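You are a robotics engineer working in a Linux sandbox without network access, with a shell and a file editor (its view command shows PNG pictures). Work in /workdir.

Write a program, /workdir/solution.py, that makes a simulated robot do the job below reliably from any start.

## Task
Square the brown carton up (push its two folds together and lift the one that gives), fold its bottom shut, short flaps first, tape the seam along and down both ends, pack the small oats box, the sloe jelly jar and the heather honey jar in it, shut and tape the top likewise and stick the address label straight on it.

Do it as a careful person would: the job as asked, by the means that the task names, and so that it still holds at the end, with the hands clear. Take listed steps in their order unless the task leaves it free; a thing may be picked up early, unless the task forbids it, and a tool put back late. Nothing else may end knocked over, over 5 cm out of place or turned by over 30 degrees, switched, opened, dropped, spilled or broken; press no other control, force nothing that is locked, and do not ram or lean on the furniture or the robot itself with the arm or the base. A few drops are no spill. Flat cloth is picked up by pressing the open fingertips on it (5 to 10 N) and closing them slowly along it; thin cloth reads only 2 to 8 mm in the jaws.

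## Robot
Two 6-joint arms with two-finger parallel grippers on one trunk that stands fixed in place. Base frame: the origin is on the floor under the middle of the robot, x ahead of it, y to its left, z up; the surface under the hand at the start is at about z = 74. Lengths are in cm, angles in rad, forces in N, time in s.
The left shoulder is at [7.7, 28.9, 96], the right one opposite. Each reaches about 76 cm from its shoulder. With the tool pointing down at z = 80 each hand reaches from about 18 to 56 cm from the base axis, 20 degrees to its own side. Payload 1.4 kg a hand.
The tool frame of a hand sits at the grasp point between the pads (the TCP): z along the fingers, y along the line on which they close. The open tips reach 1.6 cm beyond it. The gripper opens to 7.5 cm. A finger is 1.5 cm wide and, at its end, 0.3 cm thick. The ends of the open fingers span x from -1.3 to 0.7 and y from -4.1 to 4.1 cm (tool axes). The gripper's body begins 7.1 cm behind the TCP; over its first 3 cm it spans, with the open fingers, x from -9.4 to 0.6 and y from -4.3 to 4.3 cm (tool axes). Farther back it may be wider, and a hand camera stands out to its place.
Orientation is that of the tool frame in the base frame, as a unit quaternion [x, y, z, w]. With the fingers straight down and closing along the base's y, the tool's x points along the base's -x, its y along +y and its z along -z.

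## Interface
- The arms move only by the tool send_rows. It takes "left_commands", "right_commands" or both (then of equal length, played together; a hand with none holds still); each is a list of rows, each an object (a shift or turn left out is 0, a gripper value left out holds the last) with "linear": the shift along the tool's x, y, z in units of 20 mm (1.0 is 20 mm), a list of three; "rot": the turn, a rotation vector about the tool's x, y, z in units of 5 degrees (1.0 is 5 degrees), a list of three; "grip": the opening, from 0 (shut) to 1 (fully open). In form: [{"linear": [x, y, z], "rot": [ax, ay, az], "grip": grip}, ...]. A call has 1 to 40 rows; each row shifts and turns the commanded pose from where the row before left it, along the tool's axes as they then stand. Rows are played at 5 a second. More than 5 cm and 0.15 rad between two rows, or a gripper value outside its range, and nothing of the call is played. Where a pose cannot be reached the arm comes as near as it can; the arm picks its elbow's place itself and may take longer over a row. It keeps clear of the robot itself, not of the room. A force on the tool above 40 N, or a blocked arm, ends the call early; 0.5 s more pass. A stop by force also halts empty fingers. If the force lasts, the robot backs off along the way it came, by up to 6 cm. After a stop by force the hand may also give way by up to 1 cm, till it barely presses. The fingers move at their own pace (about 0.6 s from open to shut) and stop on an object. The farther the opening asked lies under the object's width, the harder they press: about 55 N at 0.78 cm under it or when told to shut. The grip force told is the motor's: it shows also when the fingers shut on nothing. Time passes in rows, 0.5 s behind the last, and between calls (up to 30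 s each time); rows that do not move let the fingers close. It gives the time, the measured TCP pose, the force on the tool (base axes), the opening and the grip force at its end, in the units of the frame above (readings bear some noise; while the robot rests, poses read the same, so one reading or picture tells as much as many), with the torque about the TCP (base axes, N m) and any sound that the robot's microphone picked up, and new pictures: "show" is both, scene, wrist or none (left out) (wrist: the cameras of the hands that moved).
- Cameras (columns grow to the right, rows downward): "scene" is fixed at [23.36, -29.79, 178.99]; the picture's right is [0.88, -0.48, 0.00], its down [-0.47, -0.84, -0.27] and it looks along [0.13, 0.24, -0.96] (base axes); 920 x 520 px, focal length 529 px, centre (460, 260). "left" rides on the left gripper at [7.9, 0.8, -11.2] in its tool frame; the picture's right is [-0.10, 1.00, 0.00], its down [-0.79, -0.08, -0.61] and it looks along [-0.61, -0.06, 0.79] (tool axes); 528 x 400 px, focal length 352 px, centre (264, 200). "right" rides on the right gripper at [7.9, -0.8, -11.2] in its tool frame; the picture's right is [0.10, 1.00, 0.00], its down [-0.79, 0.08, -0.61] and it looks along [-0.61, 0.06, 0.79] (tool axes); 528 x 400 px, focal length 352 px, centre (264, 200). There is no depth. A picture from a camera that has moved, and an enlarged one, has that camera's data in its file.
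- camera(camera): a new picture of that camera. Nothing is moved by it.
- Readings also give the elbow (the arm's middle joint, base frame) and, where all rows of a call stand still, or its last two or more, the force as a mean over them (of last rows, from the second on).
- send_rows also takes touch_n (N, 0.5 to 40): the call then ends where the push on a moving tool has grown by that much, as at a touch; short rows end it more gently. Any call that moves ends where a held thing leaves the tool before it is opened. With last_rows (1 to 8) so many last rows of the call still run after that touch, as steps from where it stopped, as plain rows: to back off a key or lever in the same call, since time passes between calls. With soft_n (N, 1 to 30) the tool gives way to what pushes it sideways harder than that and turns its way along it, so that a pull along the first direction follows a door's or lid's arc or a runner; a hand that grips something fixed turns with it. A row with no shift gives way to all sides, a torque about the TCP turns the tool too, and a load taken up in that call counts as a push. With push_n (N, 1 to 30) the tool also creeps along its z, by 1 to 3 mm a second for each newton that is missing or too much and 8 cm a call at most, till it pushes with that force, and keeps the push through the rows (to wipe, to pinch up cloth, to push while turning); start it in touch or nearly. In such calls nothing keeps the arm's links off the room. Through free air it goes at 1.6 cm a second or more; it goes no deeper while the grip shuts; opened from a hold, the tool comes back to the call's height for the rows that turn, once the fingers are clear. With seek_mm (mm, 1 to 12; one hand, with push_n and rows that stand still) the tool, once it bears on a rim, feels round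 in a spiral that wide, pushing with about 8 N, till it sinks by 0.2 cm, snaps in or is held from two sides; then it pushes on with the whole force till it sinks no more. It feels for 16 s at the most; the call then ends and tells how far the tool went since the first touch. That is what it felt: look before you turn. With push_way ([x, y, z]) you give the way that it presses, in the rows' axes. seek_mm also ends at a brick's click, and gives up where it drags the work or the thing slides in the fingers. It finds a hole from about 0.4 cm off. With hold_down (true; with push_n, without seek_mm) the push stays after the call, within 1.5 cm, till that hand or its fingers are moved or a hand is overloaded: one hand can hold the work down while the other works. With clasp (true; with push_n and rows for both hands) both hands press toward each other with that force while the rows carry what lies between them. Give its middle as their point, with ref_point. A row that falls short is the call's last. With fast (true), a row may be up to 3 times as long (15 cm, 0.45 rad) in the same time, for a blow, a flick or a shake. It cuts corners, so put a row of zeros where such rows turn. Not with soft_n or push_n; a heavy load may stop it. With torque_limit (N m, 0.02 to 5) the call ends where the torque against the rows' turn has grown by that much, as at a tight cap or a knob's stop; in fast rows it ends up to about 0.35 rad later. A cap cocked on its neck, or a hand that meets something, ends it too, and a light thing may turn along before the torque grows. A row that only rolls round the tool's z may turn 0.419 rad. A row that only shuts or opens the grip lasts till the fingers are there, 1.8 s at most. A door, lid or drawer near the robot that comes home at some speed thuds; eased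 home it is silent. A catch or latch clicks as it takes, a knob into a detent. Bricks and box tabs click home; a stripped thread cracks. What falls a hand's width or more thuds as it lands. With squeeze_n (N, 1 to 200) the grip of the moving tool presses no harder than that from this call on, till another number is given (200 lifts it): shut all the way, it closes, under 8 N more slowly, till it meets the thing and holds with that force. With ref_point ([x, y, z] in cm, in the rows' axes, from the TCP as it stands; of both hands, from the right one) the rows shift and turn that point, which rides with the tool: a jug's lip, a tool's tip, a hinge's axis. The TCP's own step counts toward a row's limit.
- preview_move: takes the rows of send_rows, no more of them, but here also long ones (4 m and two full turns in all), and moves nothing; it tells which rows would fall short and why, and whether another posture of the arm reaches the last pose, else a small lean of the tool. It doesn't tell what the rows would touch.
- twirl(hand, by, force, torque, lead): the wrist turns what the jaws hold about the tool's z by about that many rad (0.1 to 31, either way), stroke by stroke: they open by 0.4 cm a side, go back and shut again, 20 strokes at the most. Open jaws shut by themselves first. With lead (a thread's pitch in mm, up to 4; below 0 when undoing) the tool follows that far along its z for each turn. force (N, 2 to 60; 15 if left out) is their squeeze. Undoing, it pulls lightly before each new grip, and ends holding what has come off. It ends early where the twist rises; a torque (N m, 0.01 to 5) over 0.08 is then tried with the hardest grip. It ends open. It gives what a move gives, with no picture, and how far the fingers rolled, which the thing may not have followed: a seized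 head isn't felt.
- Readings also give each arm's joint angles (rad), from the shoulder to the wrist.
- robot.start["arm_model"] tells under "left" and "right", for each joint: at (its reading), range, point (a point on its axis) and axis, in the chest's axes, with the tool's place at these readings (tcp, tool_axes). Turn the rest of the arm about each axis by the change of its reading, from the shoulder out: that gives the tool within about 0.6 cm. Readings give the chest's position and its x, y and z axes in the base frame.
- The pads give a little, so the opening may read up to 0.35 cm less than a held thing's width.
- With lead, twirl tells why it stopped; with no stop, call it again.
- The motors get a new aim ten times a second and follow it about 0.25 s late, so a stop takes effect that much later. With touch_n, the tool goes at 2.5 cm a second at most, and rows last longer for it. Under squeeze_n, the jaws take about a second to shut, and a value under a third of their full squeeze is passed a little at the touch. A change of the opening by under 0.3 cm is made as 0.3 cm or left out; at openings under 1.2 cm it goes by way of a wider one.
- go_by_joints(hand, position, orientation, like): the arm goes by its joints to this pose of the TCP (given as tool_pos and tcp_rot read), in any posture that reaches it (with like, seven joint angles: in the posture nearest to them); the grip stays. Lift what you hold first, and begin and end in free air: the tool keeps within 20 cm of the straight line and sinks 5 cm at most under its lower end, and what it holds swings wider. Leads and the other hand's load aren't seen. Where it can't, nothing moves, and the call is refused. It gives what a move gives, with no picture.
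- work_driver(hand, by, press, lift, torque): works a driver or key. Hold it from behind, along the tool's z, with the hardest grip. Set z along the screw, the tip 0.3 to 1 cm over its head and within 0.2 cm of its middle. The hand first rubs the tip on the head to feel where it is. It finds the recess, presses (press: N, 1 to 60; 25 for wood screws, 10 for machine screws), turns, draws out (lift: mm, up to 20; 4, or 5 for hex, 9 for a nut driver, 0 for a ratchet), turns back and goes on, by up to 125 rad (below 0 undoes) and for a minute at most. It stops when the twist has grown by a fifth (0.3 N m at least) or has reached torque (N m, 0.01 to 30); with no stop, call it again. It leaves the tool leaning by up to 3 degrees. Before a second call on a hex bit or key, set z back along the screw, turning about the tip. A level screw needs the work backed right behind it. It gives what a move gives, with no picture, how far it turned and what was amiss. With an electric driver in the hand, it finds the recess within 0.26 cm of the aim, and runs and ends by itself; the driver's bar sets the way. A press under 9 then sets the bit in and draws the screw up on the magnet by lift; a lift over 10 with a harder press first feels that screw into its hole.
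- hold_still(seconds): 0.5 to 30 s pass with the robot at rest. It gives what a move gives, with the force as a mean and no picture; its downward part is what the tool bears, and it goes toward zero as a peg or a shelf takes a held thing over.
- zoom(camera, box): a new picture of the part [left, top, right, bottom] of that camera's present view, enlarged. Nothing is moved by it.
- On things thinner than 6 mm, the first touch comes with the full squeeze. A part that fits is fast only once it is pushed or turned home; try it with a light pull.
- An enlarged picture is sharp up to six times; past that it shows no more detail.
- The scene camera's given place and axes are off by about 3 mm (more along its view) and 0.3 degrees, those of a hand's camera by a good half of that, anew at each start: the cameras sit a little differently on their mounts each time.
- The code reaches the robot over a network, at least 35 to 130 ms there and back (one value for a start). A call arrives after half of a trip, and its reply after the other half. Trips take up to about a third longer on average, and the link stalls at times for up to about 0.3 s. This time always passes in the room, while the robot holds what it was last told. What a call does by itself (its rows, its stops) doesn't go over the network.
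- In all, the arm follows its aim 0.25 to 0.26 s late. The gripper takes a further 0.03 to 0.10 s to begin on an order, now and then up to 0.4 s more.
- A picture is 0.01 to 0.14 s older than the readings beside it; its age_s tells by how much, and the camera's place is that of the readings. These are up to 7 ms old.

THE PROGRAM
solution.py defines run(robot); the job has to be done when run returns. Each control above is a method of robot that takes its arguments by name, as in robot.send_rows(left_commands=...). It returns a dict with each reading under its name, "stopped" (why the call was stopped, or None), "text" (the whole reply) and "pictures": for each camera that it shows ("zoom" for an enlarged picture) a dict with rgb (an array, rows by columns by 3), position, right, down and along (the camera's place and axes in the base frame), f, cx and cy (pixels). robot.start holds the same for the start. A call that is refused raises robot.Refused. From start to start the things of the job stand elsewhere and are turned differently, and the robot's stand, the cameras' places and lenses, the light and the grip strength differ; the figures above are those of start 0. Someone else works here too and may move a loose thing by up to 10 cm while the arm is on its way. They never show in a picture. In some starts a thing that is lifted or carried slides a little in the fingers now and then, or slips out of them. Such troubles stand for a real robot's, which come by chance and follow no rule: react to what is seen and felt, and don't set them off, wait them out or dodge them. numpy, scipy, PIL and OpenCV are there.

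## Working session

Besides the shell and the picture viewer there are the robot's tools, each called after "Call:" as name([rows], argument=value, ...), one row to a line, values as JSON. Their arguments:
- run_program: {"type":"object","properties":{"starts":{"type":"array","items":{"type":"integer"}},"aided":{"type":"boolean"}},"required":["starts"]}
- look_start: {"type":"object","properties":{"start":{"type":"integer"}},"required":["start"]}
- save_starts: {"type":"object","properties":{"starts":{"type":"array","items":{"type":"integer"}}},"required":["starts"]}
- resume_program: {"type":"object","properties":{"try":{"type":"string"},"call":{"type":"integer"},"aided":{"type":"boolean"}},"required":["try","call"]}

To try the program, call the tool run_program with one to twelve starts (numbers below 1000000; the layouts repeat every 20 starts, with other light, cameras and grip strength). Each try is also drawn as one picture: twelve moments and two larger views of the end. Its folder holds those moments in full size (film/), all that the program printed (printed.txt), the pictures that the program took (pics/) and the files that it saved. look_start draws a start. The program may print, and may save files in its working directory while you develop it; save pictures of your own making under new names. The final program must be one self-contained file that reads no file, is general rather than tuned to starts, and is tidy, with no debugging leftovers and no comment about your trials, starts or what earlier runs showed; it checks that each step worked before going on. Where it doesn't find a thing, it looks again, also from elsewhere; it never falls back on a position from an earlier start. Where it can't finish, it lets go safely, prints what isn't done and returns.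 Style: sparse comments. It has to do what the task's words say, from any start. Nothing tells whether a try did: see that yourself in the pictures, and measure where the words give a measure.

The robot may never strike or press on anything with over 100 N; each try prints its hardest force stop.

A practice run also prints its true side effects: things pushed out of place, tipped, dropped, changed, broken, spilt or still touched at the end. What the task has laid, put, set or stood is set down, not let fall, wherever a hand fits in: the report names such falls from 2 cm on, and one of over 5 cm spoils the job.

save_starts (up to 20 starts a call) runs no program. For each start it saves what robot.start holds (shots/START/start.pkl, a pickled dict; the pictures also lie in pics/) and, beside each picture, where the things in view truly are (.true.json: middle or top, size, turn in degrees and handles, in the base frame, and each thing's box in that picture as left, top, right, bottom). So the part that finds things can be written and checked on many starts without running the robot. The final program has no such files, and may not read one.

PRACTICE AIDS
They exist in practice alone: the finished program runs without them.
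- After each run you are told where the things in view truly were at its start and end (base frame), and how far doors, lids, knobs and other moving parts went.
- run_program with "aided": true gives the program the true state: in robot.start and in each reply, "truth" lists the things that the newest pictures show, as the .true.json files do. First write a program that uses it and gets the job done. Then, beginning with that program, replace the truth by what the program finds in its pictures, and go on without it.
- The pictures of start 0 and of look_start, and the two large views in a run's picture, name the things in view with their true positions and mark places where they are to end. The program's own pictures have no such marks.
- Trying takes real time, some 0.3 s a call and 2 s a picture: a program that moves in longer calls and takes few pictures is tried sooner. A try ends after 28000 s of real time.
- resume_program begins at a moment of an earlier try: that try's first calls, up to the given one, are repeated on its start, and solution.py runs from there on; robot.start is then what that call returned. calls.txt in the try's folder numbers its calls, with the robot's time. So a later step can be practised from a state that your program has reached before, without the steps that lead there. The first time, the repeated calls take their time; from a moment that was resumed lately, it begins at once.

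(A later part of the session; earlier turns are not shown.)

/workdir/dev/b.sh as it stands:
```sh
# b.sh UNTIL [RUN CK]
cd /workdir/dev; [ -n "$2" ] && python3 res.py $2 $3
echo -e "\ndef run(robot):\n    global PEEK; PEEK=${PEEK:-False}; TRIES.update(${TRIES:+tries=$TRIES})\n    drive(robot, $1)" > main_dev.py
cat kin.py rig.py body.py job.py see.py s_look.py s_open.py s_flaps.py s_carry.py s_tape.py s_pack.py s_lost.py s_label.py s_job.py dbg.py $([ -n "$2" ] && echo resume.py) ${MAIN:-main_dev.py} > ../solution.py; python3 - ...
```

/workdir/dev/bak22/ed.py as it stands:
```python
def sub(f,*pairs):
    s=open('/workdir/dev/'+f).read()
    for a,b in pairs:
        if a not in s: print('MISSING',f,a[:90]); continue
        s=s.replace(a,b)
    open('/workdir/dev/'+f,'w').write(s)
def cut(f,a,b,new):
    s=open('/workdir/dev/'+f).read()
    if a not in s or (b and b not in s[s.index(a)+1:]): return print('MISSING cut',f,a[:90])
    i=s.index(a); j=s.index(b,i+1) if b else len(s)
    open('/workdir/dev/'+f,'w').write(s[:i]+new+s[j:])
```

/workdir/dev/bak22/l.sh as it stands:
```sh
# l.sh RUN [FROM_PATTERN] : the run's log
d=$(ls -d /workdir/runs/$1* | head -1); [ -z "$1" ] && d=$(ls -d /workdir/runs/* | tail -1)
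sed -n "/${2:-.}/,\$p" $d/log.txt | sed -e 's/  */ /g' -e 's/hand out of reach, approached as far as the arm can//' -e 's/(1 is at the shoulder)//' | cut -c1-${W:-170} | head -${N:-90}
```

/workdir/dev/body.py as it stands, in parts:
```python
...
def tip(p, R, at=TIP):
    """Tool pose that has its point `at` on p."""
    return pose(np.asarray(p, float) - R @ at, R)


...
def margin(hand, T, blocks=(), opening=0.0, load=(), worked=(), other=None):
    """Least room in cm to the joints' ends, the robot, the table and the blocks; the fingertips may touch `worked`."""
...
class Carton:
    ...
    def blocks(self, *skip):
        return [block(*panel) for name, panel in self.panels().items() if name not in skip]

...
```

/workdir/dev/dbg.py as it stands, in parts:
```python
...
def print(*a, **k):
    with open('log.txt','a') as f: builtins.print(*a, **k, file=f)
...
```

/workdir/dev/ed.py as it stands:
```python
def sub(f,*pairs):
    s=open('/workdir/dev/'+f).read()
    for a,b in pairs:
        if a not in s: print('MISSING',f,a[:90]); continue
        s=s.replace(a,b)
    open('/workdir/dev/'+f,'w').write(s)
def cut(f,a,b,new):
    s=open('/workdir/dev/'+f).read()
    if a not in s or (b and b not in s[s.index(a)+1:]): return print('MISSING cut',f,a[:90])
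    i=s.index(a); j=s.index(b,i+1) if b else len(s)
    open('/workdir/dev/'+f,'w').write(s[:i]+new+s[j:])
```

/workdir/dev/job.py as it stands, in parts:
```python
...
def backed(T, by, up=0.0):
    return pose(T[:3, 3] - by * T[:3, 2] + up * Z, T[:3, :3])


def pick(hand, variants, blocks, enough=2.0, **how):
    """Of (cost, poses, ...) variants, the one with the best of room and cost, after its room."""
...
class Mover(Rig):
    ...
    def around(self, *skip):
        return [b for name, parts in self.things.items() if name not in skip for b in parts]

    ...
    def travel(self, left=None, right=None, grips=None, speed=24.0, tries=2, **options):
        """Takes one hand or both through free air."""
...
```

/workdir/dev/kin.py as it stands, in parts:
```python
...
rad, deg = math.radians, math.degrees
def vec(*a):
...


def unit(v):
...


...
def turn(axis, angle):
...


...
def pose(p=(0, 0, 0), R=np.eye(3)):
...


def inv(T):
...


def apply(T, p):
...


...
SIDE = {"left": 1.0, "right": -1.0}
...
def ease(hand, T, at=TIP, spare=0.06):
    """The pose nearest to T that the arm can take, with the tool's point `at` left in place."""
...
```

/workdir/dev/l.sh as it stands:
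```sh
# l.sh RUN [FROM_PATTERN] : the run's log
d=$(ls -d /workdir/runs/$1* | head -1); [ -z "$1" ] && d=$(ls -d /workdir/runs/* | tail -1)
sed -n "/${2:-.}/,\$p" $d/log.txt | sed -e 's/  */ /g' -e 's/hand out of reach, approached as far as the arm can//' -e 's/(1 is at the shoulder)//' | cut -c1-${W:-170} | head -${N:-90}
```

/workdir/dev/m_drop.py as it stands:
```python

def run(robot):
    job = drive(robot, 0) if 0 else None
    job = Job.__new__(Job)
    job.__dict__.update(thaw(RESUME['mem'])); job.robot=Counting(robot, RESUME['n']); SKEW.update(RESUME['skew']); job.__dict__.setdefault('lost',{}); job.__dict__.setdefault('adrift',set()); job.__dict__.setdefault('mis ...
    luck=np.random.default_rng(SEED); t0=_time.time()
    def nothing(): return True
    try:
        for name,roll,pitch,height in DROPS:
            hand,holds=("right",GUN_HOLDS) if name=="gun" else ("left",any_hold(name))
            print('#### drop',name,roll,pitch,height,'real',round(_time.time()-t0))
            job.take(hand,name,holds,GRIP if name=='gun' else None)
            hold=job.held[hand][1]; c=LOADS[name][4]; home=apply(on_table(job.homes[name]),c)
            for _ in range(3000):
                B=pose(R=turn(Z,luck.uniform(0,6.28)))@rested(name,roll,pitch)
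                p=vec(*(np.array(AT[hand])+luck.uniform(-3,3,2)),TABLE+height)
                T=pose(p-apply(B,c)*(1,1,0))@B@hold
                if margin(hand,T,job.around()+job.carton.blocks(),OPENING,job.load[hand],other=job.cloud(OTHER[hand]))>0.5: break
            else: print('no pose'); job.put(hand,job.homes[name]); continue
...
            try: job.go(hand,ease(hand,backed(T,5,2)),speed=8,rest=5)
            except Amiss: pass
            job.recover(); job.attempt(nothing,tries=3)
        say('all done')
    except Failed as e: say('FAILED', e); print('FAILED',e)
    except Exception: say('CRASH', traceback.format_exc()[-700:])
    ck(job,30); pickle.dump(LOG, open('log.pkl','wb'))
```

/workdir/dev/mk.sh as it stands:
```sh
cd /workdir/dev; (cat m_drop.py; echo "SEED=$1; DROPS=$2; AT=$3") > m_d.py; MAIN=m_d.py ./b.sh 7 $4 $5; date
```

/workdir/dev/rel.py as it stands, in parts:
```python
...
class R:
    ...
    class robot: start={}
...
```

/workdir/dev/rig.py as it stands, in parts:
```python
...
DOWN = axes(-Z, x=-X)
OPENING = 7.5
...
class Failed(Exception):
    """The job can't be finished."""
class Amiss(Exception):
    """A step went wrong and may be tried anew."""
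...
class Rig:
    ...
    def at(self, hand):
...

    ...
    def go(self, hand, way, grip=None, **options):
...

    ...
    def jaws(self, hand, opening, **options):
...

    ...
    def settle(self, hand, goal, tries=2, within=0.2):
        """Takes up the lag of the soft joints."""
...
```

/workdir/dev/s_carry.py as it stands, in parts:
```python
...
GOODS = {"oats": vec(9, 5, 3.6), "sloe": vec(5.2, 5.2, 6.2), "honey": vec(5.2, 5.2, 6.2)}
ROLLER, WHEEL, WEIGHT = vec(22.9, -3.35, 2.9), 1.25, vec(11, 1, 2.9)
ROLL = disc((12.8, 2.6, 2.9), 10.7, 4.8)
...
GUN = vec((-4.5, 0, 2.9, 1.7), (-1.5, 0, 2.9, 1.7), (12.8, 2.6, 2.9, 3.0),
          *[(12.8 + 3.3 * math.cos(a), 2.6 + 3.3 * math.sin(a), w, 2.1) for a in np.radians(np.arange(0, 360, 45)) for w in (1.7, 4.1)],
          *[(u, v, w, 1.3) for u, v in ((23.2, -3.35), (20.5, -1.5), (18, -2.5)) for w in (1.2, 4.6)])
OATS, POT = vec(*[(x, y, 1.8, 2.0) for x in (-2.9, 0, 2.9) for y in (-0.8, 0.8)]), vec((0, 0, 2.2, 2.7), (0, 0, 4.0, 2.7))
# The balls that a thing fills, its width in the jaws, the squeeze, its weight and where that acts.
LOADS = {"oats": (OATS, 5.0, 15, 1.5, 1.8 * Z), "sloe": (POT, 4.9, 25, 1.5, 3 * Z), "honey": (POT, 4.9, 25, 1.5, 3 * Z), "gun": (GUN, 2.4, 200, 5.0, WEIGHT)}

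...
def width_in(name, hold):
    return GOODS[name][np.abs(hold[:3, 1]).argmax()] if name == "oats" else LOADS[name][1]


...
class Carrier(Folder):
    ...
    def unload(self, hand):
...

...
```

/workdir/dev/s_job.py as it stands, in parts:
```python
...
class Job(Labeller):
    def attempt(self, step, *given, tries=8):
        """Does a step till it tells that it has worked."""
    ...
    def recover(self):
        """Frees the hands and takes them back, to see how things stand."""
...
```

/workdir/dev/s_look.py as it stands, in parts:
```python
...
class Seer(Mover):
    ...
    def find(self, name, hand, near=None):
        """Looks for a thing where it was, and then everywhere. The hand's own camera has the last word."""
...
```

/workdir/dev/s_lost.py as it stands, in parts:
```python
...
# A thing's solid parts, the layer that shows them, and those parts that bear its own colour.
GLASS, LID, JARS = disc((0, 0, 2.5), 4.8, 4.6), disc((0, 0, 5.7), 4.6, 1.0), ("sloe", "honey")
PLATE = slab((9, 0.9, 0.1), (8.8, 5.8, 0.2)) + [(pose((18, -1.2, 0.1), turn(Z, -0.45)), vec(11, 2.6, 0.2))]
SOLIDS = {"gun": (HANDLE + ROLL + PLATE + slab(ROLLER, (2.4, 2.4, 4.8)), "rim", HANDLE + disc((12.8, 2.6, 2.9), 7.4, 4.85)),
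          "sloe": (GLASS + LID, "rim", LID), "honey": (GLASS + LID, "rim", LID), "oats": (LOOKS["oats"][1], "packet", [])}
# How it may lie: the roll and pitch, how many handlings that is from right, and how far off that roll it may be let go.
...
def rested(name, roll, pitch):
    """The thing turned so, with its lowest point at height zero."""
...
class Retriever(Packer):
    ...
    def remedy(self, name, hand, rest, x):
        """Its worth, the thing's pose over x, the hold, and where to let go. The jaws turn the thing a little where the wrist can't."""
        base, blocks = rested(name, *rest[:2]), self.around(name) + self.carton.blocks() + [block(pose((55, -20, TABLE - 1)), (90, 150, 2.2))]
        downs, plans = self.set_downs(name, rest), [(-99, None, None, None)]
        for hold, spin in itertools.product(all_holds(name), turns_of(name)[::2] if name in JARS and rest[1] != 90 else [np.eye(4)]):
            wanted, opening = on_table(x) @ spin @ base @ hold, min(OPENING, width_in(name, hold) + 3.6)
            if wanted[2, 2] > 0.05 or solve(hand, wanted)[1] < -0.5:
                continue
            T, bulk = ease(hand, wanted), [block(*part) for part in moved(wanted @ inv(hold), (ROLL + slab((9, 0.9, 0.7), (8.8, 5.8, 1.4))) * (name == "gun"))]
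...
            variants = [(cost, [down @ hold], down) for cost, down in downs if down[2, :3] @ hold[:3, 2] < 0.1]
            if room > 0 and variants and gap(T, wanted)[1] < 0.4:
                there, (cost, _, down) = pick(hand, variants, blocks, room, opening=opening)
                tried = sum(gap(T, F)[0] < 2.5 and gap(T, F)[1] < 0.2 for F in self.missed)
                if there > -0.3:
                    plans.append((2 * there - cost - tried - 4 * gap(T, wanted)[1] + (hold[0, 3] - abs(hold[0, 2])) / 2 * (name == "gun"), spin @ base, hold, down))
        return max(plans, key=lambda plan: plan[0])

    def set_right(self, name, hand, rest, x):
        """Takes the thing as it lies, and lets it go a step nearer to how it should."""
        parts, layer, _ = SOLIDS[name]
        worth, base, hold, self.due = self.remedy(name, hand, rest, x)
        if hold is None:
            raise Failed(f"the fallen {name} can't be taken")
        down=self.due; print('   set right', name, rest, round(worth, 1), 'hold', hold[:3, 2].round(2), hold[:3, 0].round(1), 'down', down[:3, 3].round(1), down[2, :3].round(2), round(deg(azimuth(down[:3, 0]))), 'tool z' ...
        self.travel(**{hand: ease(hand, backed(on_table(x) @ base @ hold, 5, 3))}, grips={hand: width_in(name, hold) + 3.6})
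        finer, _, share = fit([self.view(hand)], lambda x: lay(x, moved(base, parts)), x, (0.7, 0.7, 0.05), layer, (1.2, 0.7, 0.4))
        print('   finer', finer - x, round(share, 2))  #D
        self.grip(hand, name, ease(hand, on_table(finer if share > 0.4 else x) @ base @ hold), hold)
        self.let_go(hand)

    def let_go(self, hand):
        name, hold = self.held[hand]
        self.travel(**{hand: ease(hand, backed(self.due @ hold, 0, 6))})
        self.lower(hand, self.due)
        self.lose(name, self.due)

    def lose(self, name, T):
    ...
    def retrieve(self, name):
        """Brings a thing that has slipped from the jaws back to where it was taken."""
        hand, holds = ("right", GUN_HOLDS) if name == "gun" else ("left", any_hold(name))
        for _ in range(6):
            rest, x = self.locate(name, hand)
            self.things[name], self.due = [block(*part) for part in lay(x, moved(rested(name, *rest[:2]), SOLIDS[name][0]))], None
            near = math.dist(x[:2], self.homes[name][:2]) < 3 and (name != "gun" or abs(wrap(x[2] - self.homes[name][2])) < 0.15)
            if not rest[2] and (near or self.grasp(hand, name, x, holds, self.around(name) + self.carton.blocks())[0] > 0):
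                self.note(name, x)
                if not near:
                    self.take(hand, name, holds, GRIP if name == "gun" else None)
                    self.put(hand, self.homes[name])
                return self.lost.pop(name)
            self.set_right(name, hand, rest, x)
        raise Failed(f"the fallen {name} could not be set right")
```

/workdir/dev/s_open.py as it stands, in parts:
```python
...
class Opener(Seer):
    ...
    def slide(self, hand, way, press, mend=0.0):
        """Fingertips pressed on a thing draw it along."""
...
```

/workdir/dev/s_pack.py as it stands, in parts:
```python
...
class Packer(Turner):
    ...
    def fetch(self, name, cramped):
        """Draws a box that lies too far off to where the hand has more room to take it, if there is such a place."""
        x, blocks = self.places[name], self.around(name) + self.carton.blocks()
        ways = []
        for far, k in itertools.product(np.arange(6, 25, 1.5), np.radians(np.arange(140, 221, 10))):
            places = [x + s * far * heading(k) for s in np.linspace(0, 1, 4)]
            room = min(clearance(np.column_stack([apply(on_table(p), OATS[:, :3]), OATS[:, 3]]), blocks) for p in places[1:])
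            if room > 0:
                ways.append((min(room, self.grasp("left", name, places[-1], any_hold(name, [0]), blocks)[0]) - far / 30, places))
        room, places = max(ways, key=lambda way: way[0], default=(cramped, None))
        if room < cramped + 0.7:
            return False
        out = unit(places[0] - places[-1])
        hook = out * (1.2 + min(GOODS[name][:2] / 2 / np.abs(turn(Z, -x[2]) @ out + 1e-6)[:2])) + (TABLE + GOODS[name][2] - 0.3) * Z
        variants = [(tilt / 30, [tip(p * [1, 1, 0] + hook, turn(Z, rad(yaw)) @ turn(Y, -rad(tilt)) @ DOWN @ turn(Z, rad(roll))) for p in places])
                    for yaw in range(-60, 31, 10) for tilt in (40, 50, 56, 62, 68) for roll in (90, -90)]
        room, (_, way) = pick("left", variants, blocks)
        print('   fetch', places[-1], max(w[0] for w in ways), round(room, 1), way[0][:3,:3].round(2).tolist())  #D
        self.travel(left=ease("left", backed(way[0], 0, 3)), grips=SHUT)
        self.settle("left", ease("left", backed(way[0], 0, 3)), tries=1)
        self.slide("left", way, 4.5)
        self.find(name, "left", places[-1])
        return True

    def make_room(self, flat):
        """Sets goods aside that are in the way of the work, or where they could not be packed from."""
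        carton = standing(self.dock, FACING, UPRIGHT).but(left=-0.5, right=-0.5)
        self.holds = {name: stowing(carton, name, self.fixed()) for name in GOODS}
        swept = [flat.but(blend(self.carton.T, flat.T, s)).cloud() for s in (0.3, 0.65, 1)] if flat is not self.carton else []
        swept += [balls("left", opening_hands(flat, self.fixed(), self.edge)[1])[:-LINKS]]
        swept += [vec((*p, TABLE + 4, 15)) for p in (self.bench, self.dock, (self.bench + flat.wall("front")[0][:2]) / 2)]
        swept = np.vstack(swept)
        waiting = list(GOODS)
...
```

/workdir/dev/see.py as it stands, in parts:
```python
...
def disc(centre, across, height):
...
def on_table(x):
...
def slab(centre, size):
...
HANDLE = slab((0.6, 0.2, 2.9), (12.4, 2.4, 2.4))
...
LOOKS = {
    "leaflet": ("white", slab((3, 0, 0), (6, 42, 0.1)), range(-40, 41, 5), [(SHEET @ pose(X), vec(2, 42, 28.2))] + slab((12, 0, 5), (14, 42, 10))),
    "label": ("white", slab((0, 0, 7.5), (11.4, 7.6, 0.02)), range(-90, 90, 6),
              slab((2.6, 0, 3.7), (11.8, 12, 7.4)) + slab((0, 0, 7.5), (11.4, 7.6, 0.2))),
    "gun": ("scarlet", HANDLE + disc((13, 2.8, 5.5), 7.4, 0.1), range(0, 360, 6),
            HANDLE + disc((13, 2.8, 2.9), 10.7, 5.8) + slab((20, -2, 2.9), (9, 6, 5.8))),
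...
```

```bash
cd /workdir/dev; cat > p1.py <<'EOF'
from ed import *
sub('s_carry.py',('''    return GOODS[name][np.abs(hold[:3, 1]).argmax()] if name == "oats" else LOADS[name][1]''','''    return LOADS[name][1][np.abs(hold[:3, 1]).argmax()]'''),
('''LOADS = {"oats": (OATS, 5.0, 15, 1.5, 1.8 * Z), "sloe": (POT, 4.9, 25, 1.5, 3 * Z), "honey": (POT, 4.9, 25, 1.5, 3 * Z), "gun": (GUN, 2.4, 200, 5.0, WEIGHT)}''',
'''LOADS = {"oats": (OATS, GOODS["oats"], 15, 1.5, 1.8 * Z), "gun": (GUN, (12.4, 2.4, 3.6), 200, 5.0, WEIGHT),
         **dict.fromkeys(JARS, (POT, (4.9, 4.9, 6.2), 25, 1.5, 3 * Z))}'''),
('its width in the jaws','its widths in the jaws'),
('ROLLER, WHEEL, WEIGHT =','JARS = "sloe", "honey"\nROLLER, WHEEL, WEIGHT ='))
sub('s_lost.py',('GLASS, LID, JARS = disc((0, 0, 2.5), 4.8, 4.6), disc((0, 0, 5.7), 4.6, 1.0), ("sloe", "honey")','GLASS, LID, SHAFT = disc((0, 0, 2.5), 4.8, 4.6), disc((0, 0, 5.7), 4.6, 1.0), slab((0.6, 0.2, 2.9), (12.4, 2.4, 3.4))'),
('(HANDLE + ROLL + PLATE','(SHAFT + ROLL + PLATE'),('"rim", HANDLE +','"rim", SHAFT +'),
('''"sloe": (GLASS + LID, "rim", LID), "honey": (GLASS + LID, "rim", LID), "oats": (LOOKS["oats"][1], "packet", [])}''','''"oats": (LOOKS["oats"][1], "packet", []), **dict.fromkeys(JARS, (GLASS + LID, "rim", LID))}'''))
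EOF
python3 p1.py; grep -n "LOADS\[" s_*.py | cut -c1-150; ./mk.sh 1 "[('gun',-90,0,1),('gun',-90,50,1),('gun',-125,10,4)]" "{'right':(42,-50),'left':(38,18)}" 148_start126 6
```

```text
s_carry.py:27:    return LOADS[name][1][np.abs(hold[:3, 1]).argmax()]
s_carry.py:46:        cloud, _, _, weight, centre = LOADS[name]
s_carry.py:79:        self.jaws(hand, 0, squeeze_n=LOADS[name][2])
s_lost.py:28:    middle, reach = apply(T, LOADS[name][4]), 22 if name == "gun" else 8
s_lost.py:86:                target = apply(on_table(x) @ rested(name, *rest[:2]), LOADS[name][4])
s_lost.py:94:        cloud, _, _, _, centre = LOADS[name]
s_lost.py:148:        self.lost[name], self.due = vec(*apply(T, LOADS[name][4])[:2], TABLE + 3), None
148_start126 call 176
built
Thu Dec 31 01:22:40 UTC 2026
```

Call:
resume_program(try="148_start126", call=176, aided=true)

```text
start 126: the program ran to its end; ended at 265 s after 10 calls; force stops 0; side effects: none; picture: runs/156_start126/film.png
truly, at the start (base frame, cm): brown carton middle [29.2, -5.2, 74.2], turned -91.0 degrees; small oats box middle [39.5, 27.8, 75.8], turned 75.0 degrees; brown carton inside top [24.8, -5.1, 81.8], turned -91.0 degrees; sloe jelly jar middle [32.4, 11.3, 77.1], turned 141.0 degrees; heather honey jar middle [23.5, 15.5, 77.1], turned -40.0 degrees; address label middle [55.0, 18.5, 81.5], turned -126.0 degrees; brown carton left wall middle [29.3, -1.7, 74.8], turned to 2.0 degrees (shut 90.0, open 0.0); brown carton left bottom flap middle [20.8, -1.6, 74.8], turned to 0.0 degrees (shut 90.0, open 0.0); brown carton front bottom flap middle [20.4, -5.1, 74.2], turned to 0.0 degrees (shut 90.0, open 0.0); brown carton back wall middle [29.1, -20.2, 75.1], turned to 178.0 degrees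 (shut 90.0, open 0.0); brown carton left top flap middle [37.8, -1.8, 74.8], turned to 0.0 degrees (shut 90.0, open 0.0); brown carton front top flap middle [38.1, -5.3, 74.2], turned to 0.0 degrees (shut 90.0, open 0.0); brown carton back bottom flap middle [20.2, -20.1, 75.1], turned to 0.0 degrees (shut 90.0, open 0.0); brown carton back top flap middle [38.0, -20.3, 75.1], turned to 0.0 degrees (shut 90.0, open 0.0); label feeder middle [57.1, 16.9, 77.7], turned -126.0 degrees
truly, at the end (base frame, cm): brown carton middle [31.1, -14.5, 86.6], turned -76.0 degrees; brown carton inside top [38.5, -12.7, 91.1], turned -76.0 degrees; heather honey jar middle [23.5, 15.5, 77.1], turned -40.0 degrees; address label middle [55.0, 18.5, 81.5], turned -126.0 degrees; red tape gun middle [64.8, -63.5, 76.9], turned 36.0 degrees; brown carton left bottom flap middle [36.8, -5.5, 91.3], turned to 90.1 degrees (shut 90.0, open 0.0); brown carton left wall middle [35.8, -1.8, 86.6], turned to 90.1 degrees (shut 90.0, open 0.0); brown carton front bottom flap middle [31.1, -14.5, 95.5], turned to -0.1 degrees (shut 90.0, open 0.0); brown carton right wall middle [41.3, -23.5, 86.6], turned to 90.1 degrees (shut 90.0, open 0.0); brown carton right top flap middle [41.3, -23.5, 78.2], turned to 0.0 degrees (shut 90.0, open 0.0); brown carton back bottom flap middle [45.9, -10.7, 95.5], turned to 0.6 degrees (shut 90.0, open 0.0); brown carton left top flap middle [35.8, -1.8, 78.2], turned to -0.0 degrees (shut 90.0, open 0.0); brown carton right bottom flap middle [40.3, -19.8, 91.4], turned to 89.6 degrees (shut 90.0, open 0.0); brown carton back wall middle [46.0, -10.7, 86.6], turned to 89.9 degrees (shut 90.0, open 0.0); brown carton front top flap middle [31.1, -14.5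, 77.8], turned to 0.4 degrees (shut 90.0, open 0.0)
truly, parts that move: brown carton left wall turns from 90 (shut) to 0 (open) degrees: 2 at the start, 2 to 90.1 on the way, 90.1 at the end; brown carton left bottom flap turns from 90 (shut) to 0 (open) degrees: 0 at the start, 0 to 90.1 on the way, 90.1 at the end; brown carton front bottom flap turns from 90 (shut) to 0 (open) degrees: 0 at the start, -0.1 to 0 on the way, -0.1 at the end; brown carton back wall turns from 90 (shut) to 0 (open) degrees: 178 at the start, 89.9 to 178 on the way, 89.9 at the end; brown carton left top flap turns from 90 (shut) to 0 (open) degrees: 0 at the start, 0 to 0 on the way, -0 at the end; brown carton front top flap turns from 90 (shut) to 0 (open) degrees: 0 at the start, 0 to 0.4 on the way, 0.4 at the end; brown carton back bottom flap turns from 90 (shut) to 0 (open) degrees: 0 at the start, 0 to 0.6 on the way, 0.6 at the end; brown carton back top flap turns from 90 (shut) to 0 (open) degrees: 0 at the start, 0 to 0.9 on the way, 0.9 at the end
CRASH Traceback (most recent call last):
  File "solution.py", line 2687, in run
    job.travel(**{hand:T}); job.jaws(hand,OPENING); job.jaws(hand,OPENING); job.lose(name,T@inv(hold)); job.unload(hand)
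    ~~~~~~~~~~^^^^^^^^^^^^
  File "solution.py", line 556, in travel
    if not self.play({h: [self.bearing(h, T) for T in p] for h, p in part.items()}, grips, **options):
           ~~~~~~~~~^^^^^^^^^^^^^^^^^^^^^^^^^^^^^^^^^^^^^^^^^^^^^^^^^^^^^^^^^^^^^^^^^^^^^^^^^^^^^^^^^
  File "solution.py", line 205, in play
    raise Amiss(self.last["stopped"])
<run_path>.Amiss: stopped in row 13 (right hand): the held thing left the tool; the commanded pose is now the measured one
```

```bash
cd /workdir/dev; N=70 W=200 ./l.sh 156 drop | sed 's/ | [^|]* TRUE/ TRUE/'
```

```text
#### drop gun -90 0 1 real 0
 take gun 2.0
 found gun k0 0.68 true[ 30.3 -54.8 76.9] yaw18.0 tilt0 err[-0.6 -0.2] 1
 [260.1] gripped | r [ 34.1 -53.5 76.1] e[ 0.3 -0.5 0.6] r1.1 F[-1 0 4] w2.17
 ! stop 265.0 stopped in row 13 (right hand): the held thing left the tool; the commanded pose is now the measured one []
```

```bash
cd /workdir/dev; python3 - <<'EOF'
from ed import *
sub('m_drop.py',("""            job.travel(**{hand:T}); job.jaws(hand,OPENING); job.jaws(hand,OPENING); job.lose(name,T@inv(hold)); job.unload(hand)
            try: job.go(""","""            try: job.travel(**{hand:T}); job.jaws(hand,OPENING); job.jaws(hand,OPENING); job.lose(name,T@inv(hold)); job.unload(hand); job.go("""))
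EOF
./mk.sh 1 "[('gun',-90,0,1),('gun',-90,50,1),('gun',-125,10,4)]" "{'right':(42,-50),'left':(38,18)}" 148_start126 6
```

```text
148_start126 call 176
built
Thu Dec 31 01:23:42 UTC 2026
```

Call:
resume_program(try="148_start126", call=176, aided=true)

```text
start 126: the program ran to its end; ended at 585 s after 170 calls; force stops 0; side effects: none; picture: runs/157_start126/film.png
truly, at the start (base frame, cm): brown carton middle [29.2, -5.2, 74.2], turned -91.0 degrees; small oats box middle [39.5, 27.8, 75.8], turned 75.0 degrees; brown carton inside top [24.8, -5.1, 81.8], turned -91.0 degrees; sloe jelly jar middle [32.4, 11.3, 77.1], turned 141.0 degrees; heather honey jar middle [23.5, 15.5, 77.1], turned -40.0 degrees; address label middle [55.0, 18.5, 81.5], turned -126.0 degrees; brown carton left wall middle [29.3, -1.7, 74.8], turned to 2.0 degrees (shut 90.0, open 0.0); brown carton left bottom flap middle [20.8, -1.6, 74.8], turned to 0.0 degrees (shut 90.0, open 0.0); brown carton front bottom flap middle [20.4, -5.1, 74.2], turned to 0.0 degrees (shut 90.0, open 0.0); brown carton back wall middle [29.1, -20.2, 75.1], turned to 178.0 degrees (shut 90.0, open 0.0); brown carton left top flap middle [37.8, -1.8, 74.8], turned to 0.0 degrees (shut 90.0, open 0.0); brown carton front top flap middle [38.1, -5.3, 74.2], turned to 0.0 degrees (shut 90.0, open 0.0); brown carton back bottom flap middle [20.2, -20.1, 75.1], turned to 0.0 degrees (shut 90.0, open 0.0); brown carton back top flap middle [38.0, -20.3, 75.1], turned to 0.0 degrees (shut 90.0, open 0.0); label feeder middle [57.1, 16.9, 77.7], turned -126.0 degrees
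truly, at the end (base frame, cm): brown carton middle [31.1, -14.5, 86.6], turned -76.0 degrees; small oats box middle [39.5, 27.8, 75.8], turned 75.0 degrees; brown carton inside top [38.5, -12.7, 91.1], turned -76.0 degrees; heather honey jar middle [23.5, 15.5, 77.1], turned -40.0 degrees; address label middle [55.0, 18.5, 81.5], turned -126.0 degrees; brown carton front bottom flap middle [31.1, -14.5, 95.5], turned to -0.1 degrees (shut 90.0, open 0.0); brown carton right bottom flap middle [40.3, -19.8, 91.4], turned to 89.6 degrees (shut 90.0, open 0.0); brown carton right wall middle [41.3, -23.5, 86.6], turned to 90.1 degrees (shut 90.0, open 0.0); brown carton left bottom flap middle [36.8, -5.5, 91.3], turned to 90.1 degrees (shut 90.0, open 0.0); red tape gun middle [35.0, -45.2, 78.9], turned -15.0 degrees; brown carton left wall middle [35.8, -1.8, 86.6], turned to 90.1 degrees (shut 90.0, open 0.0); brown carton back bottom flap middle [45.9, -10.7, 95.5], turned to 0.6 degrees (shut 90.0, open 0.0); brown carton right top flap middle [41.3, -23.5, 78.2], turned to 0.0 degrees (shut 90.0, open 0.0); brown carton front top flap middle [31.1, -14.5, 77.8], turned to 0.4 degrees (shut 90.0, open 0.0); brown carton back wall middle [46.0, -10.7, 86.6], turned to 89.9 degrees (shut 90.0, open 0.0); brown carton left top flap middle [35.8, -1.8, 78.2], turned to -0.0 degrees (shut 90.0, open 0.0)
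truly, parts that move: brown carton left wall turns from 90 (shut) to 0 (open) degrees: 2 at the start, 2 to 90.1 on the way, 90.1 at the end; brown carton left bottom flap turns from 90 (shut) to 0 (open) degrees: 0 at the start, 0 to 90.1 on the way, 90.1 at the end; brown carton front bottom flap turns from 90 (shut) to 0 (open) degrees: 0 at the start, -0.1 to 0 on the way, -0.1 at the end; brown carton back wall turns from 90 (shut) to 0 (open) degrees: 178 at the start, 89.9 to 178 on the way, 89.9 at the end; brown carton left top flap turns from 90 (shut) to 0 (open) degrees: 0 at the start, 0 to 0 on the way, -0 at the end; brown carton front top flap turns from 90 (shut) to 0 (open) degrees: 0 at the start, 0 to 0.4 on the way, 0.4 at the end; brown carton back bottom flap turns from 90 (shut) to 0 (open) degrees: 0 at the start, 0 to 0.6 on the way, 0.6 at the end; brown carton back top flap turns from 90 (shut) to 0 (open) degrees: 0 at the start, 0 to 0.9 on the way, 0.9 at the end
FAILED the gun is not in the jaws
```

```bash
cd /workdir/dev; N=70 W=200 ./l.sh 157 drop | sed 's/ | [^|]* TRUE/ TRUE/'
```

```text
#### drop gun -90 0 1 real 0
 take gun 2.0
 found gun k0 0.68 true[ 30.3 -54.8 76.9] yaw18.0 tilt0 err[-0.6 -0.2] 1
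 [260.1] gripped | r [ 34. -53.6 76.1] e[ 0.2 -0.5 0.6] r1.2 F[-1 -1 3] w2.17
== nothing () t280
 lie#4 k0 0.61 (-90, -20) [ 46.7 -63.1] 96 | 0.40 (90, -7) [ 42.1 -62.8] 101 TRUE [ 44.4 -63.7 77.2] yaw95.0 tilt90
 lie#6 k1 0.63 (-90, -20) [ 46.4 -63.2] 94 | 0.46 (90, -7) [ 41.3 -62.8] 98 TRUE [ 44.4 -63.7 77.2] yaw95.0 tilt90
 set right gun (-90, -20, 1, 12) 2.1 hold [-0.26 0.97 0. ] [ 1. 0.3 -0. ] down [ 50.4 -54.2 76.8] [ 0. -0.41 0.91] 150 tool z [-0.22 -0.89 -0.39]
 finer [ 0.16 -0.22 0.01] 0.9
 [309.5] gripped | r [ 43.3 -60.2 79.1] e[ 0.2 -0.1 0.5] r0.6 F[-4 3 0] w3.39
 ! stop 311.8 stopped in row 6 (right hand): the held thing left the tool; the commanded pose is now the measured one []
 AMISS stopped in row 6 (right hand): the held thing left the tool; the commanded pose is now the measured 
== nothing () t321
 lie#9 k0 0.67 (-90, -20) [ 46.6 -63.4] 95 | 0.41 (0, 0) [ 44.1 -64.9] 74 TRUE [ 44.3 -63.9 77.2] yaw94.0 tilt90
 lie#11 k1 0.66 (-90, -20) [ 46.5 -63.4] 94 | 0.48 (90, -7) [ 41.2 -63. ] 97 TRUE [ 44.3 -63.9 77.2] yaw94.0 tilt90
 set right gun (-90, -20, 1, 12) 2.0 hold [-0.26 0.97 0. ] [ 1. 0.3 -0. ] down [ 50.4 -54.2 76.8] [ 0. -0.41 0.91] 150 tool z [-0.22 -0.89 -0.39]
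 finer [ 0.05 -0.14 0.01] 0.92
 [349.3] gripped | r [ 43.5 -60.5 79.2] e[ 0.2 -0.2 0.4] r0.8 F[ 3 -6 2] w3.39
 ! tight way 0.5 ('right', 'reach:1.3')
 lie#14 k0 0.77 (0, 0) [ 50.6 -49.5] 160 | 0.53 (180, 0) [ 50.2 -51.1] 176 TRUE [ 51.4 -49.7 76.9] yaw158.0 tilt0
 lie#16 k1 0.77 (0, 0) [ 50.7 -49.6] 160 | 0.50 (180, 0) [ 50.4 -51. ] 177 TRUE [ 51.4 -49.7 76.9] yaw158.0 tilt0
 set right gun (0, 0, 0, 36) 3.2 hold [ 0. 0. -1.] [ 1. -0. 0.] down [ 30.8 -56.9 74. ] [0. 0. 1.] 30 tool z [ 0. 0. -1.]
 finer [ 0.01 -0.13 -0.01] 0.61
 [392.5] gripped | r [ 47.1 -48.5 77.4] e[-0.1 0.3 0.3] r0.6 F[-2 2 1] w2.17
 ! tight way 0.6 ('right', 'b(39,-50):-7.0')
 lie#19 k0 0.77 (0, 0) [ 31.9 -57.2] 31 | 0.48 (180, 0) [ 31.6 -56.4] 50 TRUE [ 32. -57. 76.9] yaw29.0 tilt0
 lie#21 k1 0.74 (0, 0) [ 32. -57.1] 30 | 0.49 (180, 0) [ 31.8 -56.7] 51 TRUE [ 32. -57. 76.9] yaw29.0 tilt0
 take gun 2.0
 found gun k0 0.63 true[ 32. -57. 76.9] yaw29.0 tilt0 err[-0.5 -0.2] 1
 [439.4] gripped | r [ 35.5 -55.1 76. ] e[-0. -0.5 0.7] r1.1 F[-2 -1 5] w2.17
 in hand gun [ 0.5 -0.03 0.21] [ 0. 0.5 -0.2] 0.76
 found gun k0 0.70 true[ 30.4 -55.3 76.9] yaw18.0 tilt0 err[-0.2 -0.2] 1
#### drop gun -90 50 1 real 267
 take gun 2.0
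 found gun k0 0.67 true[ 30.4 -55.3 76.9] yaw18.0 tilt0 err[-0.4 -0.1] 1
 [457.4] gripped | r [ 34.4 -54.1 76.2] e[ 0. -0.3 0.8] r1.0 F[-3 0 4] w2.17
== nothing () t481
 lie#31 k0 0.43 (180, 0) [ 28. -45.2] -15 | 0.41 (0, 0) [ 27.6 -46. ] 327 TRUE [ 25.7 -44.1 77.2] yaw-15.0 tilt90
 lie#33 k1 0.67 (-90, -20) [ 24.7 -47. ] 345 | 0.55 (90, -7) [ 26.5 -41.7] 345 TRUE [ 25.7 -44.1 77.2] yaw-15.0 tilt90
 set right gun (-90, -20, 1, 12) 1.4 hold [-0.26 0.97 0. ] [-1. -0.3 0. ] down [ 30.8 -44.6 76.8] [ 0. -0.41 0.91] -45 tool z [ 0.44 0.81 -0.39]
 finer [-0.16 -0.28 0.01] 0.62
 [507.0] gripped | r [ 27.7 -45.1 79.1] e[-0. 0.2 0.3] r0.7 F[ 0 -1 2] w4.51
 AMISS the gun is not in the jaws
== nothing () t514
 lie#36 k0 0.59 (-90, -20) [ 24.6 -46.6] 346 | 0.40 (90, -7) [ 29.6 -42.8] 345 TRUE [ 25.8 -43.7 77.2] yaw-15.0 tilt90
 lie#38 k1 0.65 (-90, -20) [ 24.8 -46.7] 346 | 0.53 (90, -7) [ 25.8 -41.1] 347 TRUE [ 25.8 -43.7 77.2] yaw-15.0 tilt90
 set right gun (-90, -20, 1, 12) 0.4 hold [-0.26 0.97 0. ] [-1. -0.3 0. ] down [ 30.8 -44.6 76.8] [ 0. -0.41 0.91] -45 tool z [ 0.44 0.81 -0.39]
 finer [-0.16 -0.2 0. ] 0.62
 [542.9] gripped | r [ 27.9 -44.7 79.1] e[ 0.1 -0.1 0.4] r0.7 F[0 0 2] w4.51
 AMISS the gun is not in the jaws
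== nothing () t550
 lie#41 k0 0.58 (-90, -20) [ 24.7 -46.1] 346 | 0.38 (90, -7) [ 31.6 -43.1] 344 TRUE [ 25.9 -43.3 77.2] yaw-15.0 tilt90
 lie#43 k1 0.63 (-90, -20) [ 24.7 -46.2] 346 | 0.51 (90, -7) [ 25.6 -40.6] 345 TRUE [ 25.9 -43.3 77.2] yaw-15.0 tilt90
 set right gun (-90, -20, 1, 12) -0.6 hold [-0.26 0.97 0. ] [-1. -0.3 0. ] down [ 30.8 -44.6 76.8] [ 0. -0.41 0.91] -45 tool z [ 0.44 0.81 -0.39]
 finer [-0.19 -0.18 0.01] 0.62
 [578.1] gripped | r [ 27.6 -44.1 79. ] e[0.2 0. 0.3] r0.7 F[ 0 -2 3] w4.48
 AMISS the gun is not in the jaws
FAILED the gun is not in the jaws
```

```bash
cd /workdir/dev; cat > p1.py <<'EOF'
from ed import *
sub('s_lost.py',('''room = min(0.8, *(margin(hand, F, blocks + bulk, opening) for F in (T, ease(hand, backed(T, 3.5, 1.5)))))''',
'''room = min(0.8, margin(hand, T, bulk, opening - 3.6), *(margin(hand, F, blocks + bulk, opening) for F in (T, ease(hand, backed(T, 3.5, 1.5)))))'''))
sub('m_drop.py',('''    try:
        for name''','''    try:
        if LOST:
            job.last=robot.start; job.aim={h:job.at(h) for h in SIDE}; job.places.pop(LOST[0]); job.lose(LOST[0],pose((*LOST[1],77))); job.recover(); job.attempt(nothing,tries=3)
        for name'''),('\ndef run(robot):','\nLOST=None\ndef run(robot):'))
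EOF
python3 p1.py; grep -n " 3[12][0-9]\.[0-9] s" ../runs/148_start126/calls.txt | head -12; ./mk.sh 2 "[('gun',-90,55,3)]; LOST=('gun',(46,-46))" "{'right':(42,-50),'left':(38,18)}" 148_start126 6
```

```text
215:215 310.2 s send_rows
216:216 312.0 s send_rows
217:217 319.4 s send_rows
218:218 320.6 s send_rows
219:219 321.7 s send_rows
220:220 325.4 s send_rows
221:221 325.4 s zoom
222:222 325.5 s camera
223:223 325.6 s camera
224:224 328.4 s send_rows
148_start126 call 176
built
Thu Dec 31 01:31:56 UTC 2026
```

Call:
resume_program(try="148_start126", call=217, aided=true)

```text
start 126: the program ran to its end; ended at 338 s after 9 calls; force stops 0; side effects: none; picture: runs/158_start126/film.png
truly, at the start (base frame, cm): brown carton middle [29.2, -5.2, 74.2], turned -91.0 degrees; small oats box middle [39.5, 27.8, 75.8], turned 75.0 degrees; brown carton inside top [24.8, -5.1, 81.8], turned -91.0 degrees; sloe jelly jar middle [32.4, 11.3, 77.1], turned 141.0 degrees; heather honey jar middle [23.5, 15.5, 77.1], turned -40.0 degrees; address label middle [55.0, 18.5, 81.5], turned -126.0 degrees; brown carton left wall middle [29.3, -1.7, 74.8], turned to 2.0 degrees (shut 90.0, open 0.0); brown carton left bottom flap middle [20.8, -1.6, 74.8], turned to 0.0 degrees (shut 90.0, open 0.0); brown carton front bottom flap middle [20.4, -5.1, 74.2], turned to 0.0 degrees (shut 90.0, open 0.0); brown carton back wall middle [29.1, -20.2, 75.1], turned to 178.0 degrees (shut 90.0, open 0.0); brown carton left top flap middle [37.8, -1.8, 74.8], turned to 0.0 degrees (shut 90.0, open 0.0); brown carton front top flap middle [38.1, -5.3, 74.2], turned to 0.0 degrees (shut 90.0, open 0.0); brown carton back bottom flap middle [20.2, -20.1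, 75.1], turned to 0.0 degrees (shut 90.0, open 0.0); brown carton back top flap middle [38.0, -20.3, 75.1], turned to 0.0 degrees (shut 90.0, open 0.0); label feeder middle [57.1, 16.9, 77.7], turned -126.0 degrees
truly, at the end (base frame, cm): brown carton middle [31.2, -14.1, 86.6], turned -78.0 degrees; brown carton inside top [38.8, -12.6, 91.1], turned -78.0 degrees; heather honey jar middle [23.5, 15.5, 77.1], turned -40.0 degrees; address label middle [55.0, 18.5, 81.5], turned -126.0 degrees; brown carton left bottom flap middle [37.2, -5.7, 91.3], turned to 90.0 degrees (shut 90.0, open 0.0); brown carton left wall middle [36.6, -1.9, 86.6], turned to 87.4 degrees (shut 90.0, open 0.0); red tape gun middle [63.6, -54.7, 76.7], turned 80.0 degrees; brown carton front bottom flap middle [34.2, -13.5, 94.0], turned to 53.3 degrees (shut 90.0, open 0.0); brown carton back bottom flap middle [43.4, -12.3, 94.0], turned to 53.3 degrees (shut 90.0, open 0.0); brown carton left top flap middle [36.6, -1.9, 78.2], turned to -0.0 degrees (shut 90.0, open 0.0); brown carton right wall middle [41.1, -23.8, 86.6], turned to 87.4 degrees (shut 90.0, open 0.0); brown carton back wall middle [46.4, -11.6, 86.6], turned to 92.6 degrees (shut 90.0, open 0.0); brown carton right top flap middle [41.1, -23.8, 78.2], turned to 0.0 degrees (shut 90.0, open 0.0); brown carton right bottom flap middle [40.5, -20.1, 91.4], turned to 89.6 degrees (shut 90.0, open 0.0); brown carton front top flap middle [31.3, -14.1, 77.8], turned to 1.2 degrees (shut 90.0, open 0.0)
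truly, parts that move: brown carton left wall turns from 90 (shut) to 0 (open) degrees: 2 at the start, 2 to 90.8 on the way, 87.4 at the end; brown carton left bottom flap turns from 90 (shut) to 0 (open) degrees: 0 at the start, 0 to 90.1 on the way, 90 at the end; brown carton front bottom flap turns from 90 (shut) to 0 (open) degrees: 0 at the start, -0.1 to 90.3 on the way, 53.3 at the end; brown carton back wall turns from 90 (shut) to 0 (open) degrees: 178 at the start, 89.2 to 178 on the way, 92.6 at the end; brown carton left top flap turns from 90 (shut) to 0 (open) degrees: 0 at the start, 0 to 0 on the way, -0 at the end; brown carton front top flap turns from 90 (shut) to 0 (open) degrees: 0 at the start, 0 to 8 on the way, 1.2 at the end; brown carton back bottom flap turns from 90 (shut) to 0 (open) degrees: 0 at the start, 0 to 90.3 on the way, 53.3 at the end; brown carton back top flap turns from 90 (shut) to 0 (open) degrees: 0 at the start, 0 to 2.8 on the way, 1.4 at the end
FAILED the fallen gun can't be taken
```

```bash
cd /workdir/dev; N=70 W=200 ./l.sh 158 noth | sed 's/ | [^|]* TRUE/ TRUE/'
```

```text
== nothing () t325
 lie#2 k0 0.45 (180, 0) [ 60. -63.4] 79 | 0.29 (0, 0) [ 61.2 -63.7] 63 TRUE [ 60.4 -63.6 76.1] yaw80.0 tilt176
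 lie#4 k1 0.54 (180, 0) [ 59.5 -63.3] 78 | 0.39 (90, -7) [ 57.5 -61.1] 83 TRUE [ 60.4 -63.6 76.1] yaw80.0 tilt176
FAILED the fallen gun can't be taken
```

```bash
cd /workdir/dev; grep -n "def slide" -A16 s_open.py; grep -n "^SHUT\|^TIP\|^SIDE\|^SHOULDER" *.py
```

```text
115:    def slide(self, hand, way, press, mend=0.0):
116-        """Fingertips pressed on a thing draw it along."""
117-        pull = 0.4 * press * (way[-1] - way[0])[:3, 3] / max(2, gap(way[0], way[-1])[0])
118-        self.go(hand, [backed(way[0], 0, 1), pushing(hand, way[0], -0.6 * press * Z)], speed=4)
119-        way = [backed(T, 0, max(0, -self.miss(hand, way[0])[2])) for T in way]
120-        show(self, 'pressed', (hand,))  #D
121-        self.go(hand, [pushing(hand, T, pull - press * Z) for T in way], speed=6)
122-        show(self, 'slid', (hand,))  #D
123-        self.shift(hand, np.clip(self.miss(hand, way[-1]), -mend, mend) * [1, 1, 0], speed=7)
124-        self.go(hand, [pushing(hand, self.at(hand), -2 * Z), ease(hand, backed(self.at(hand), 0, 5))], speed=8)
125-
126-    def drag(self, goal):
127-        start, end = laid(self.carton), laid(goal)
128-        places = [blend(start, pose(1.3 * unit(end[:3, 3] - start[:3, 3] + 1e-6)) @ end, s) for s in np.linspace(0, 1, 5)]
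129-        variants = [(math.hypot(along - 7.5, aside) / 6 + abs(tilt) / 60, [T @ tip((along, aside, 1), turn(Z, rad(k)) @ turn(Y, rad(tilt)) @ DOWN) for T in places])
130-                    for along in (7.5, 4, 11) for aside in (0, -3.5, 3.5) for k in range(0, 360, 45) for tilt in (0, 15, -15, -30, -42)]
131-        room, (_, way) = pick("right", variants, self.around(), enough=4, opening=OPENING)
body.py:31:TIPS, LINKS = 10, 15
kin.py:71:TIP = vec(-0.2, 0, 1.6)
kin.py:72:SIDE = {"left": 1.0, "right": -1.0}
s_open.py:7:SHUT = dict.fromkeys(SIDE, 0)
```

```bash
cd /workdir/dev; cat > p1.py <<'EOF'
from ed import *
cut('s_pack.py','        variants = [(tilt / 30, [tip(p * [1, 1, 0] + hook','    def make_room','''        self.draw("left", [p * [1, 1, 0] + hook for p in places], blocks, 4.5)
        self.find(name, "left", places[-1])
        return True

    def draw(self, hand, points, blocks, press):
        """Takes the fingertips, hooked over a thing's far edge, through these points."""
        variants = [(tilt / 30, [tip(p, turn(Z, SIDE[hand] * rad(yaw)) @ turn(Y, -rad(tilt)) @ DOWN @ turn(Z, rad(roll))) for p in points])
                    for yaw in range(-60, 51, 10) for tilt in (30, 40, 50, 56, 62, 68) for roll in (90, -90)]
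        room, (_, way) = pick(hand, variants, blocks)
        print('   draw', points[0], points[-1], round(room, 1), way[0][:3,2].round(2))  #D
        if room < -2:
            raise Amiss("it lies out of reach")
        self.travel(**{hand: ease(hand, backed(way[0], 0, 3))}, grips={hand: 0})
        self.settle(hand, ease(hand, backed(way[0], 0, 3)), tries=1)
        self.slide(hand, way, press)

''')
sub('s_lost.py',('''        if hold is None:
            raise Failed(f"the fallen {name} can't be taken")
''','''        if hold is None:
            return self.draw_in(name, hand, on_table(x) @ rested(name, *rest[:2]))
'''),
('''    def let_go(self, hand):''','''    def draw_in(self, name, hand, T):
        """Draws a thing that can't be taken where it lies to where the hand has most room."""
        middle, behind = (apply(T, (3, 0.2, 2.9)), 2.8) if name == "gun" else (apply(T, GOODS[name] / 2 * Z), 3.6)
        way = unit((vec(34, 48 * SIDE[hand] if name == "gun" else 16, 0) - middle) * (1, 1, 0))
        self.draw(hand, [middle + 1.2 * Z + (d - behind) * way for d in (0, 5, 10, 15)], self.around(name) + self.carton.blocks(), 7 if name == "gun" else 3)
        self.lose(name, pose(8 * way) @ T)

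    def let_go(self, hand):'''),
('for _ in range(6):\n            rest','for _ in range(8):\n            rest'))
EOF
python3 p1.py; sed -n '/def fetch/,/def draw/p' s_pack.py | tail -9; ./mk.sh 2 "[('gun',-90,55,3)]; LOST=('gun',(52,-50))" "{'right':(42,-50),'left':(38,18)}" 148_start126 6
```

```text
        if room < cramped + 0.7:
            return False
        out = unit(places[0] - places[-1])
        hook = out * (1.2 + min(GOODS[name][:2] / 2 / np.abs(turn(Z, -x[2]) @ out + 1e-6)[:2])) + (TABLE + GOODS[name][2] - 0.3) * Z
        self.draw("left", [p * [1, 1, 0] + hook for p in places], blocks, 4.5)
        self.find(name, "left", places[-1])
        return True

    def draw(self, hand, points, blocks, press):
148_start126 call 176
built
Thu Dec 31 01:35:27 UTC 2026
```

Call:
resume_program(try="148_start126", call=217, aided=true)

```text
start 126: the program ran to its end; ended at 579 s after 122 calls; force stops 0; side effects: none; picture: runs/159_start126/film.png
truly, at the start (base frame, cm): brown carton middle [29.2, -5.2, 74.2], turned -91.0 degrees; small oats box middle [39.5, 27.8, 75.8], turned 75.0 degrees; brown carton inside top [24.8, -5.1, 81.8], turned -91.0 degrees; sloe jelly jar middle [32.4, 11.3, 77.1], turned 141.0 degrees; heather honey jar middle [23.5, 15.5, 77.1], turned -40.0 degrees; address label middle [55.0, 18.5, 81.5], turned -126.0 degrees; brown carton left wall middle [29.3, -1.7, 74.8], turned to 2.0 degrees (shut 90.0, open 0.0); brown carton left bottom flap middle [20.8, -1.6, 74.8], turned to 0.0 degrees (shut 90.0, open 0.0); brown carton front bottom flap middle [20.4, -5.1, 74.2], turned to 0.0 degrees (shut 90.0, open 0.0); brown carton back wall middle [29.1, -20.2, 75.1], turned to 178.0 degrees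 (shut 90.0, open 0.0); brown carton left top flap middle [37.8, -1.8, 74.8], turned to 0.0 degrees (shut 90.0, open 0.0); brown carton front top flap middle [38.1, -5.3, 74.2], turned to 0.0 degrees (shut 90.0, open 0.0); brown carton back bottom flap middle [20.2, -20.1, 75.1], turned to 0.0 degrees (shut 90.0, open 0.0); brown carton back top flap middle [38.0, -20.3, 75.1], turned to 0.0 degrees (shut 90.0, open 0.0); label feeder middle [57.1, 16.9, 77.7], turned -126.0 degrees
truly, at the end (base frame, cm): brown carton middle [29.2, -10.0, 86.6], turned -68.0 degrees; small oats box middle [39.5, 27.8, 75.8], turned 75.0 degrees; brown carton inside top [36.2, -7.0, 91.1], turned -68.0 degrees; heather honey jar middle [23.5, 15.5, 77.1], turned -40.0 degrees; address label middle [55.0, 18.5, 81.5], turned -126.0 degrees; brown carton left bottom flap middle [33.4, -0.6, 91.3], turned to 90.0 degrees (shut 90.0, open 0.0); brown carton left wall middle [32.1, 3.0, 86.6], turned to 87.4 degrees (shut 90.0, open 0.0); brown carton front bottom flap middle [32.0, -8.8, 94.0], turned to 53.3 degrees (shut 90.0, open 0.0); brown carton back bottom flap middle [40.8, -5.9, 94.0], turned to 53.3 degrees (shut 90.0, open 0.0); red tape gun middle [39.3, -50.3, 76.9], turned 15.0 degrees; brown carton left top flap middle [32.1, 3.0, 78.2], turned to -0.0 degrees (shut 90.0, open 0.0); brown carton back wall middle [43.6, -4.7, 86.6], turned to 92.6 degrees (shut 90.0, open 0.0); brown carton right bottom flap middle [39.3, -14.1, 91.4], turned to 89.3 degrees (shut 90.0, open 0.0); brown carton front top flap middle [29.2, -9.9, 77.8], turned to 1.4 degrees (shut 90.0, open 0.0); brown carton back top flap middle [43.5, -4.7, 77.8], turned to 0.9 degrees (shut 90.0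, open 0.0); brown carton right wall middle [40.6, -17.7, 86.6], turned to 87.4 degrees (shut 90.0, open 0.0)
truly, parts that move: brown carton left wall turns from 90 (shut) to 0 (open) degrees: 2 at the start, 2 to 87.5 on the way, 87.4 at the end; brown carton left bottom flap turns from 90 (shut) to 0 (open) degrees: 0 at the start, 0 to 90.1 on the way, 90 at the end; brown carton front bottom flap turns from 90 (shut) to 0 (open) degrees: 0 at the start, 0 to 90.3 on the way, 53.3 at the end; brown carton back wall turns from 90 (shut) to 0 (open) degrees: 178 at the start, 92.5 to 178 on the way, 92.6 at the end; brown carton left top flap turns from 90 (shut) to 0 (open) degrees: 0 at the start, 0 to 0 on the way, -0 at the end; brown carton front top flap turns from 90 (shut) to 0 (open) degrees: 0 at the start, 0 to 4.6 on the way, 1.4 at the end; brown carton back bottom flap turns from 90 (shut) to 0 (open) degrees: 0 at the start, 0 to 90.3 on the way, 53.3 at the end; brown carton back top flap turns from 90 (shut) to 0 (open) degrees: 0 at the start, 0 to 0.9 on the way, 0.9 at the end
all done
```

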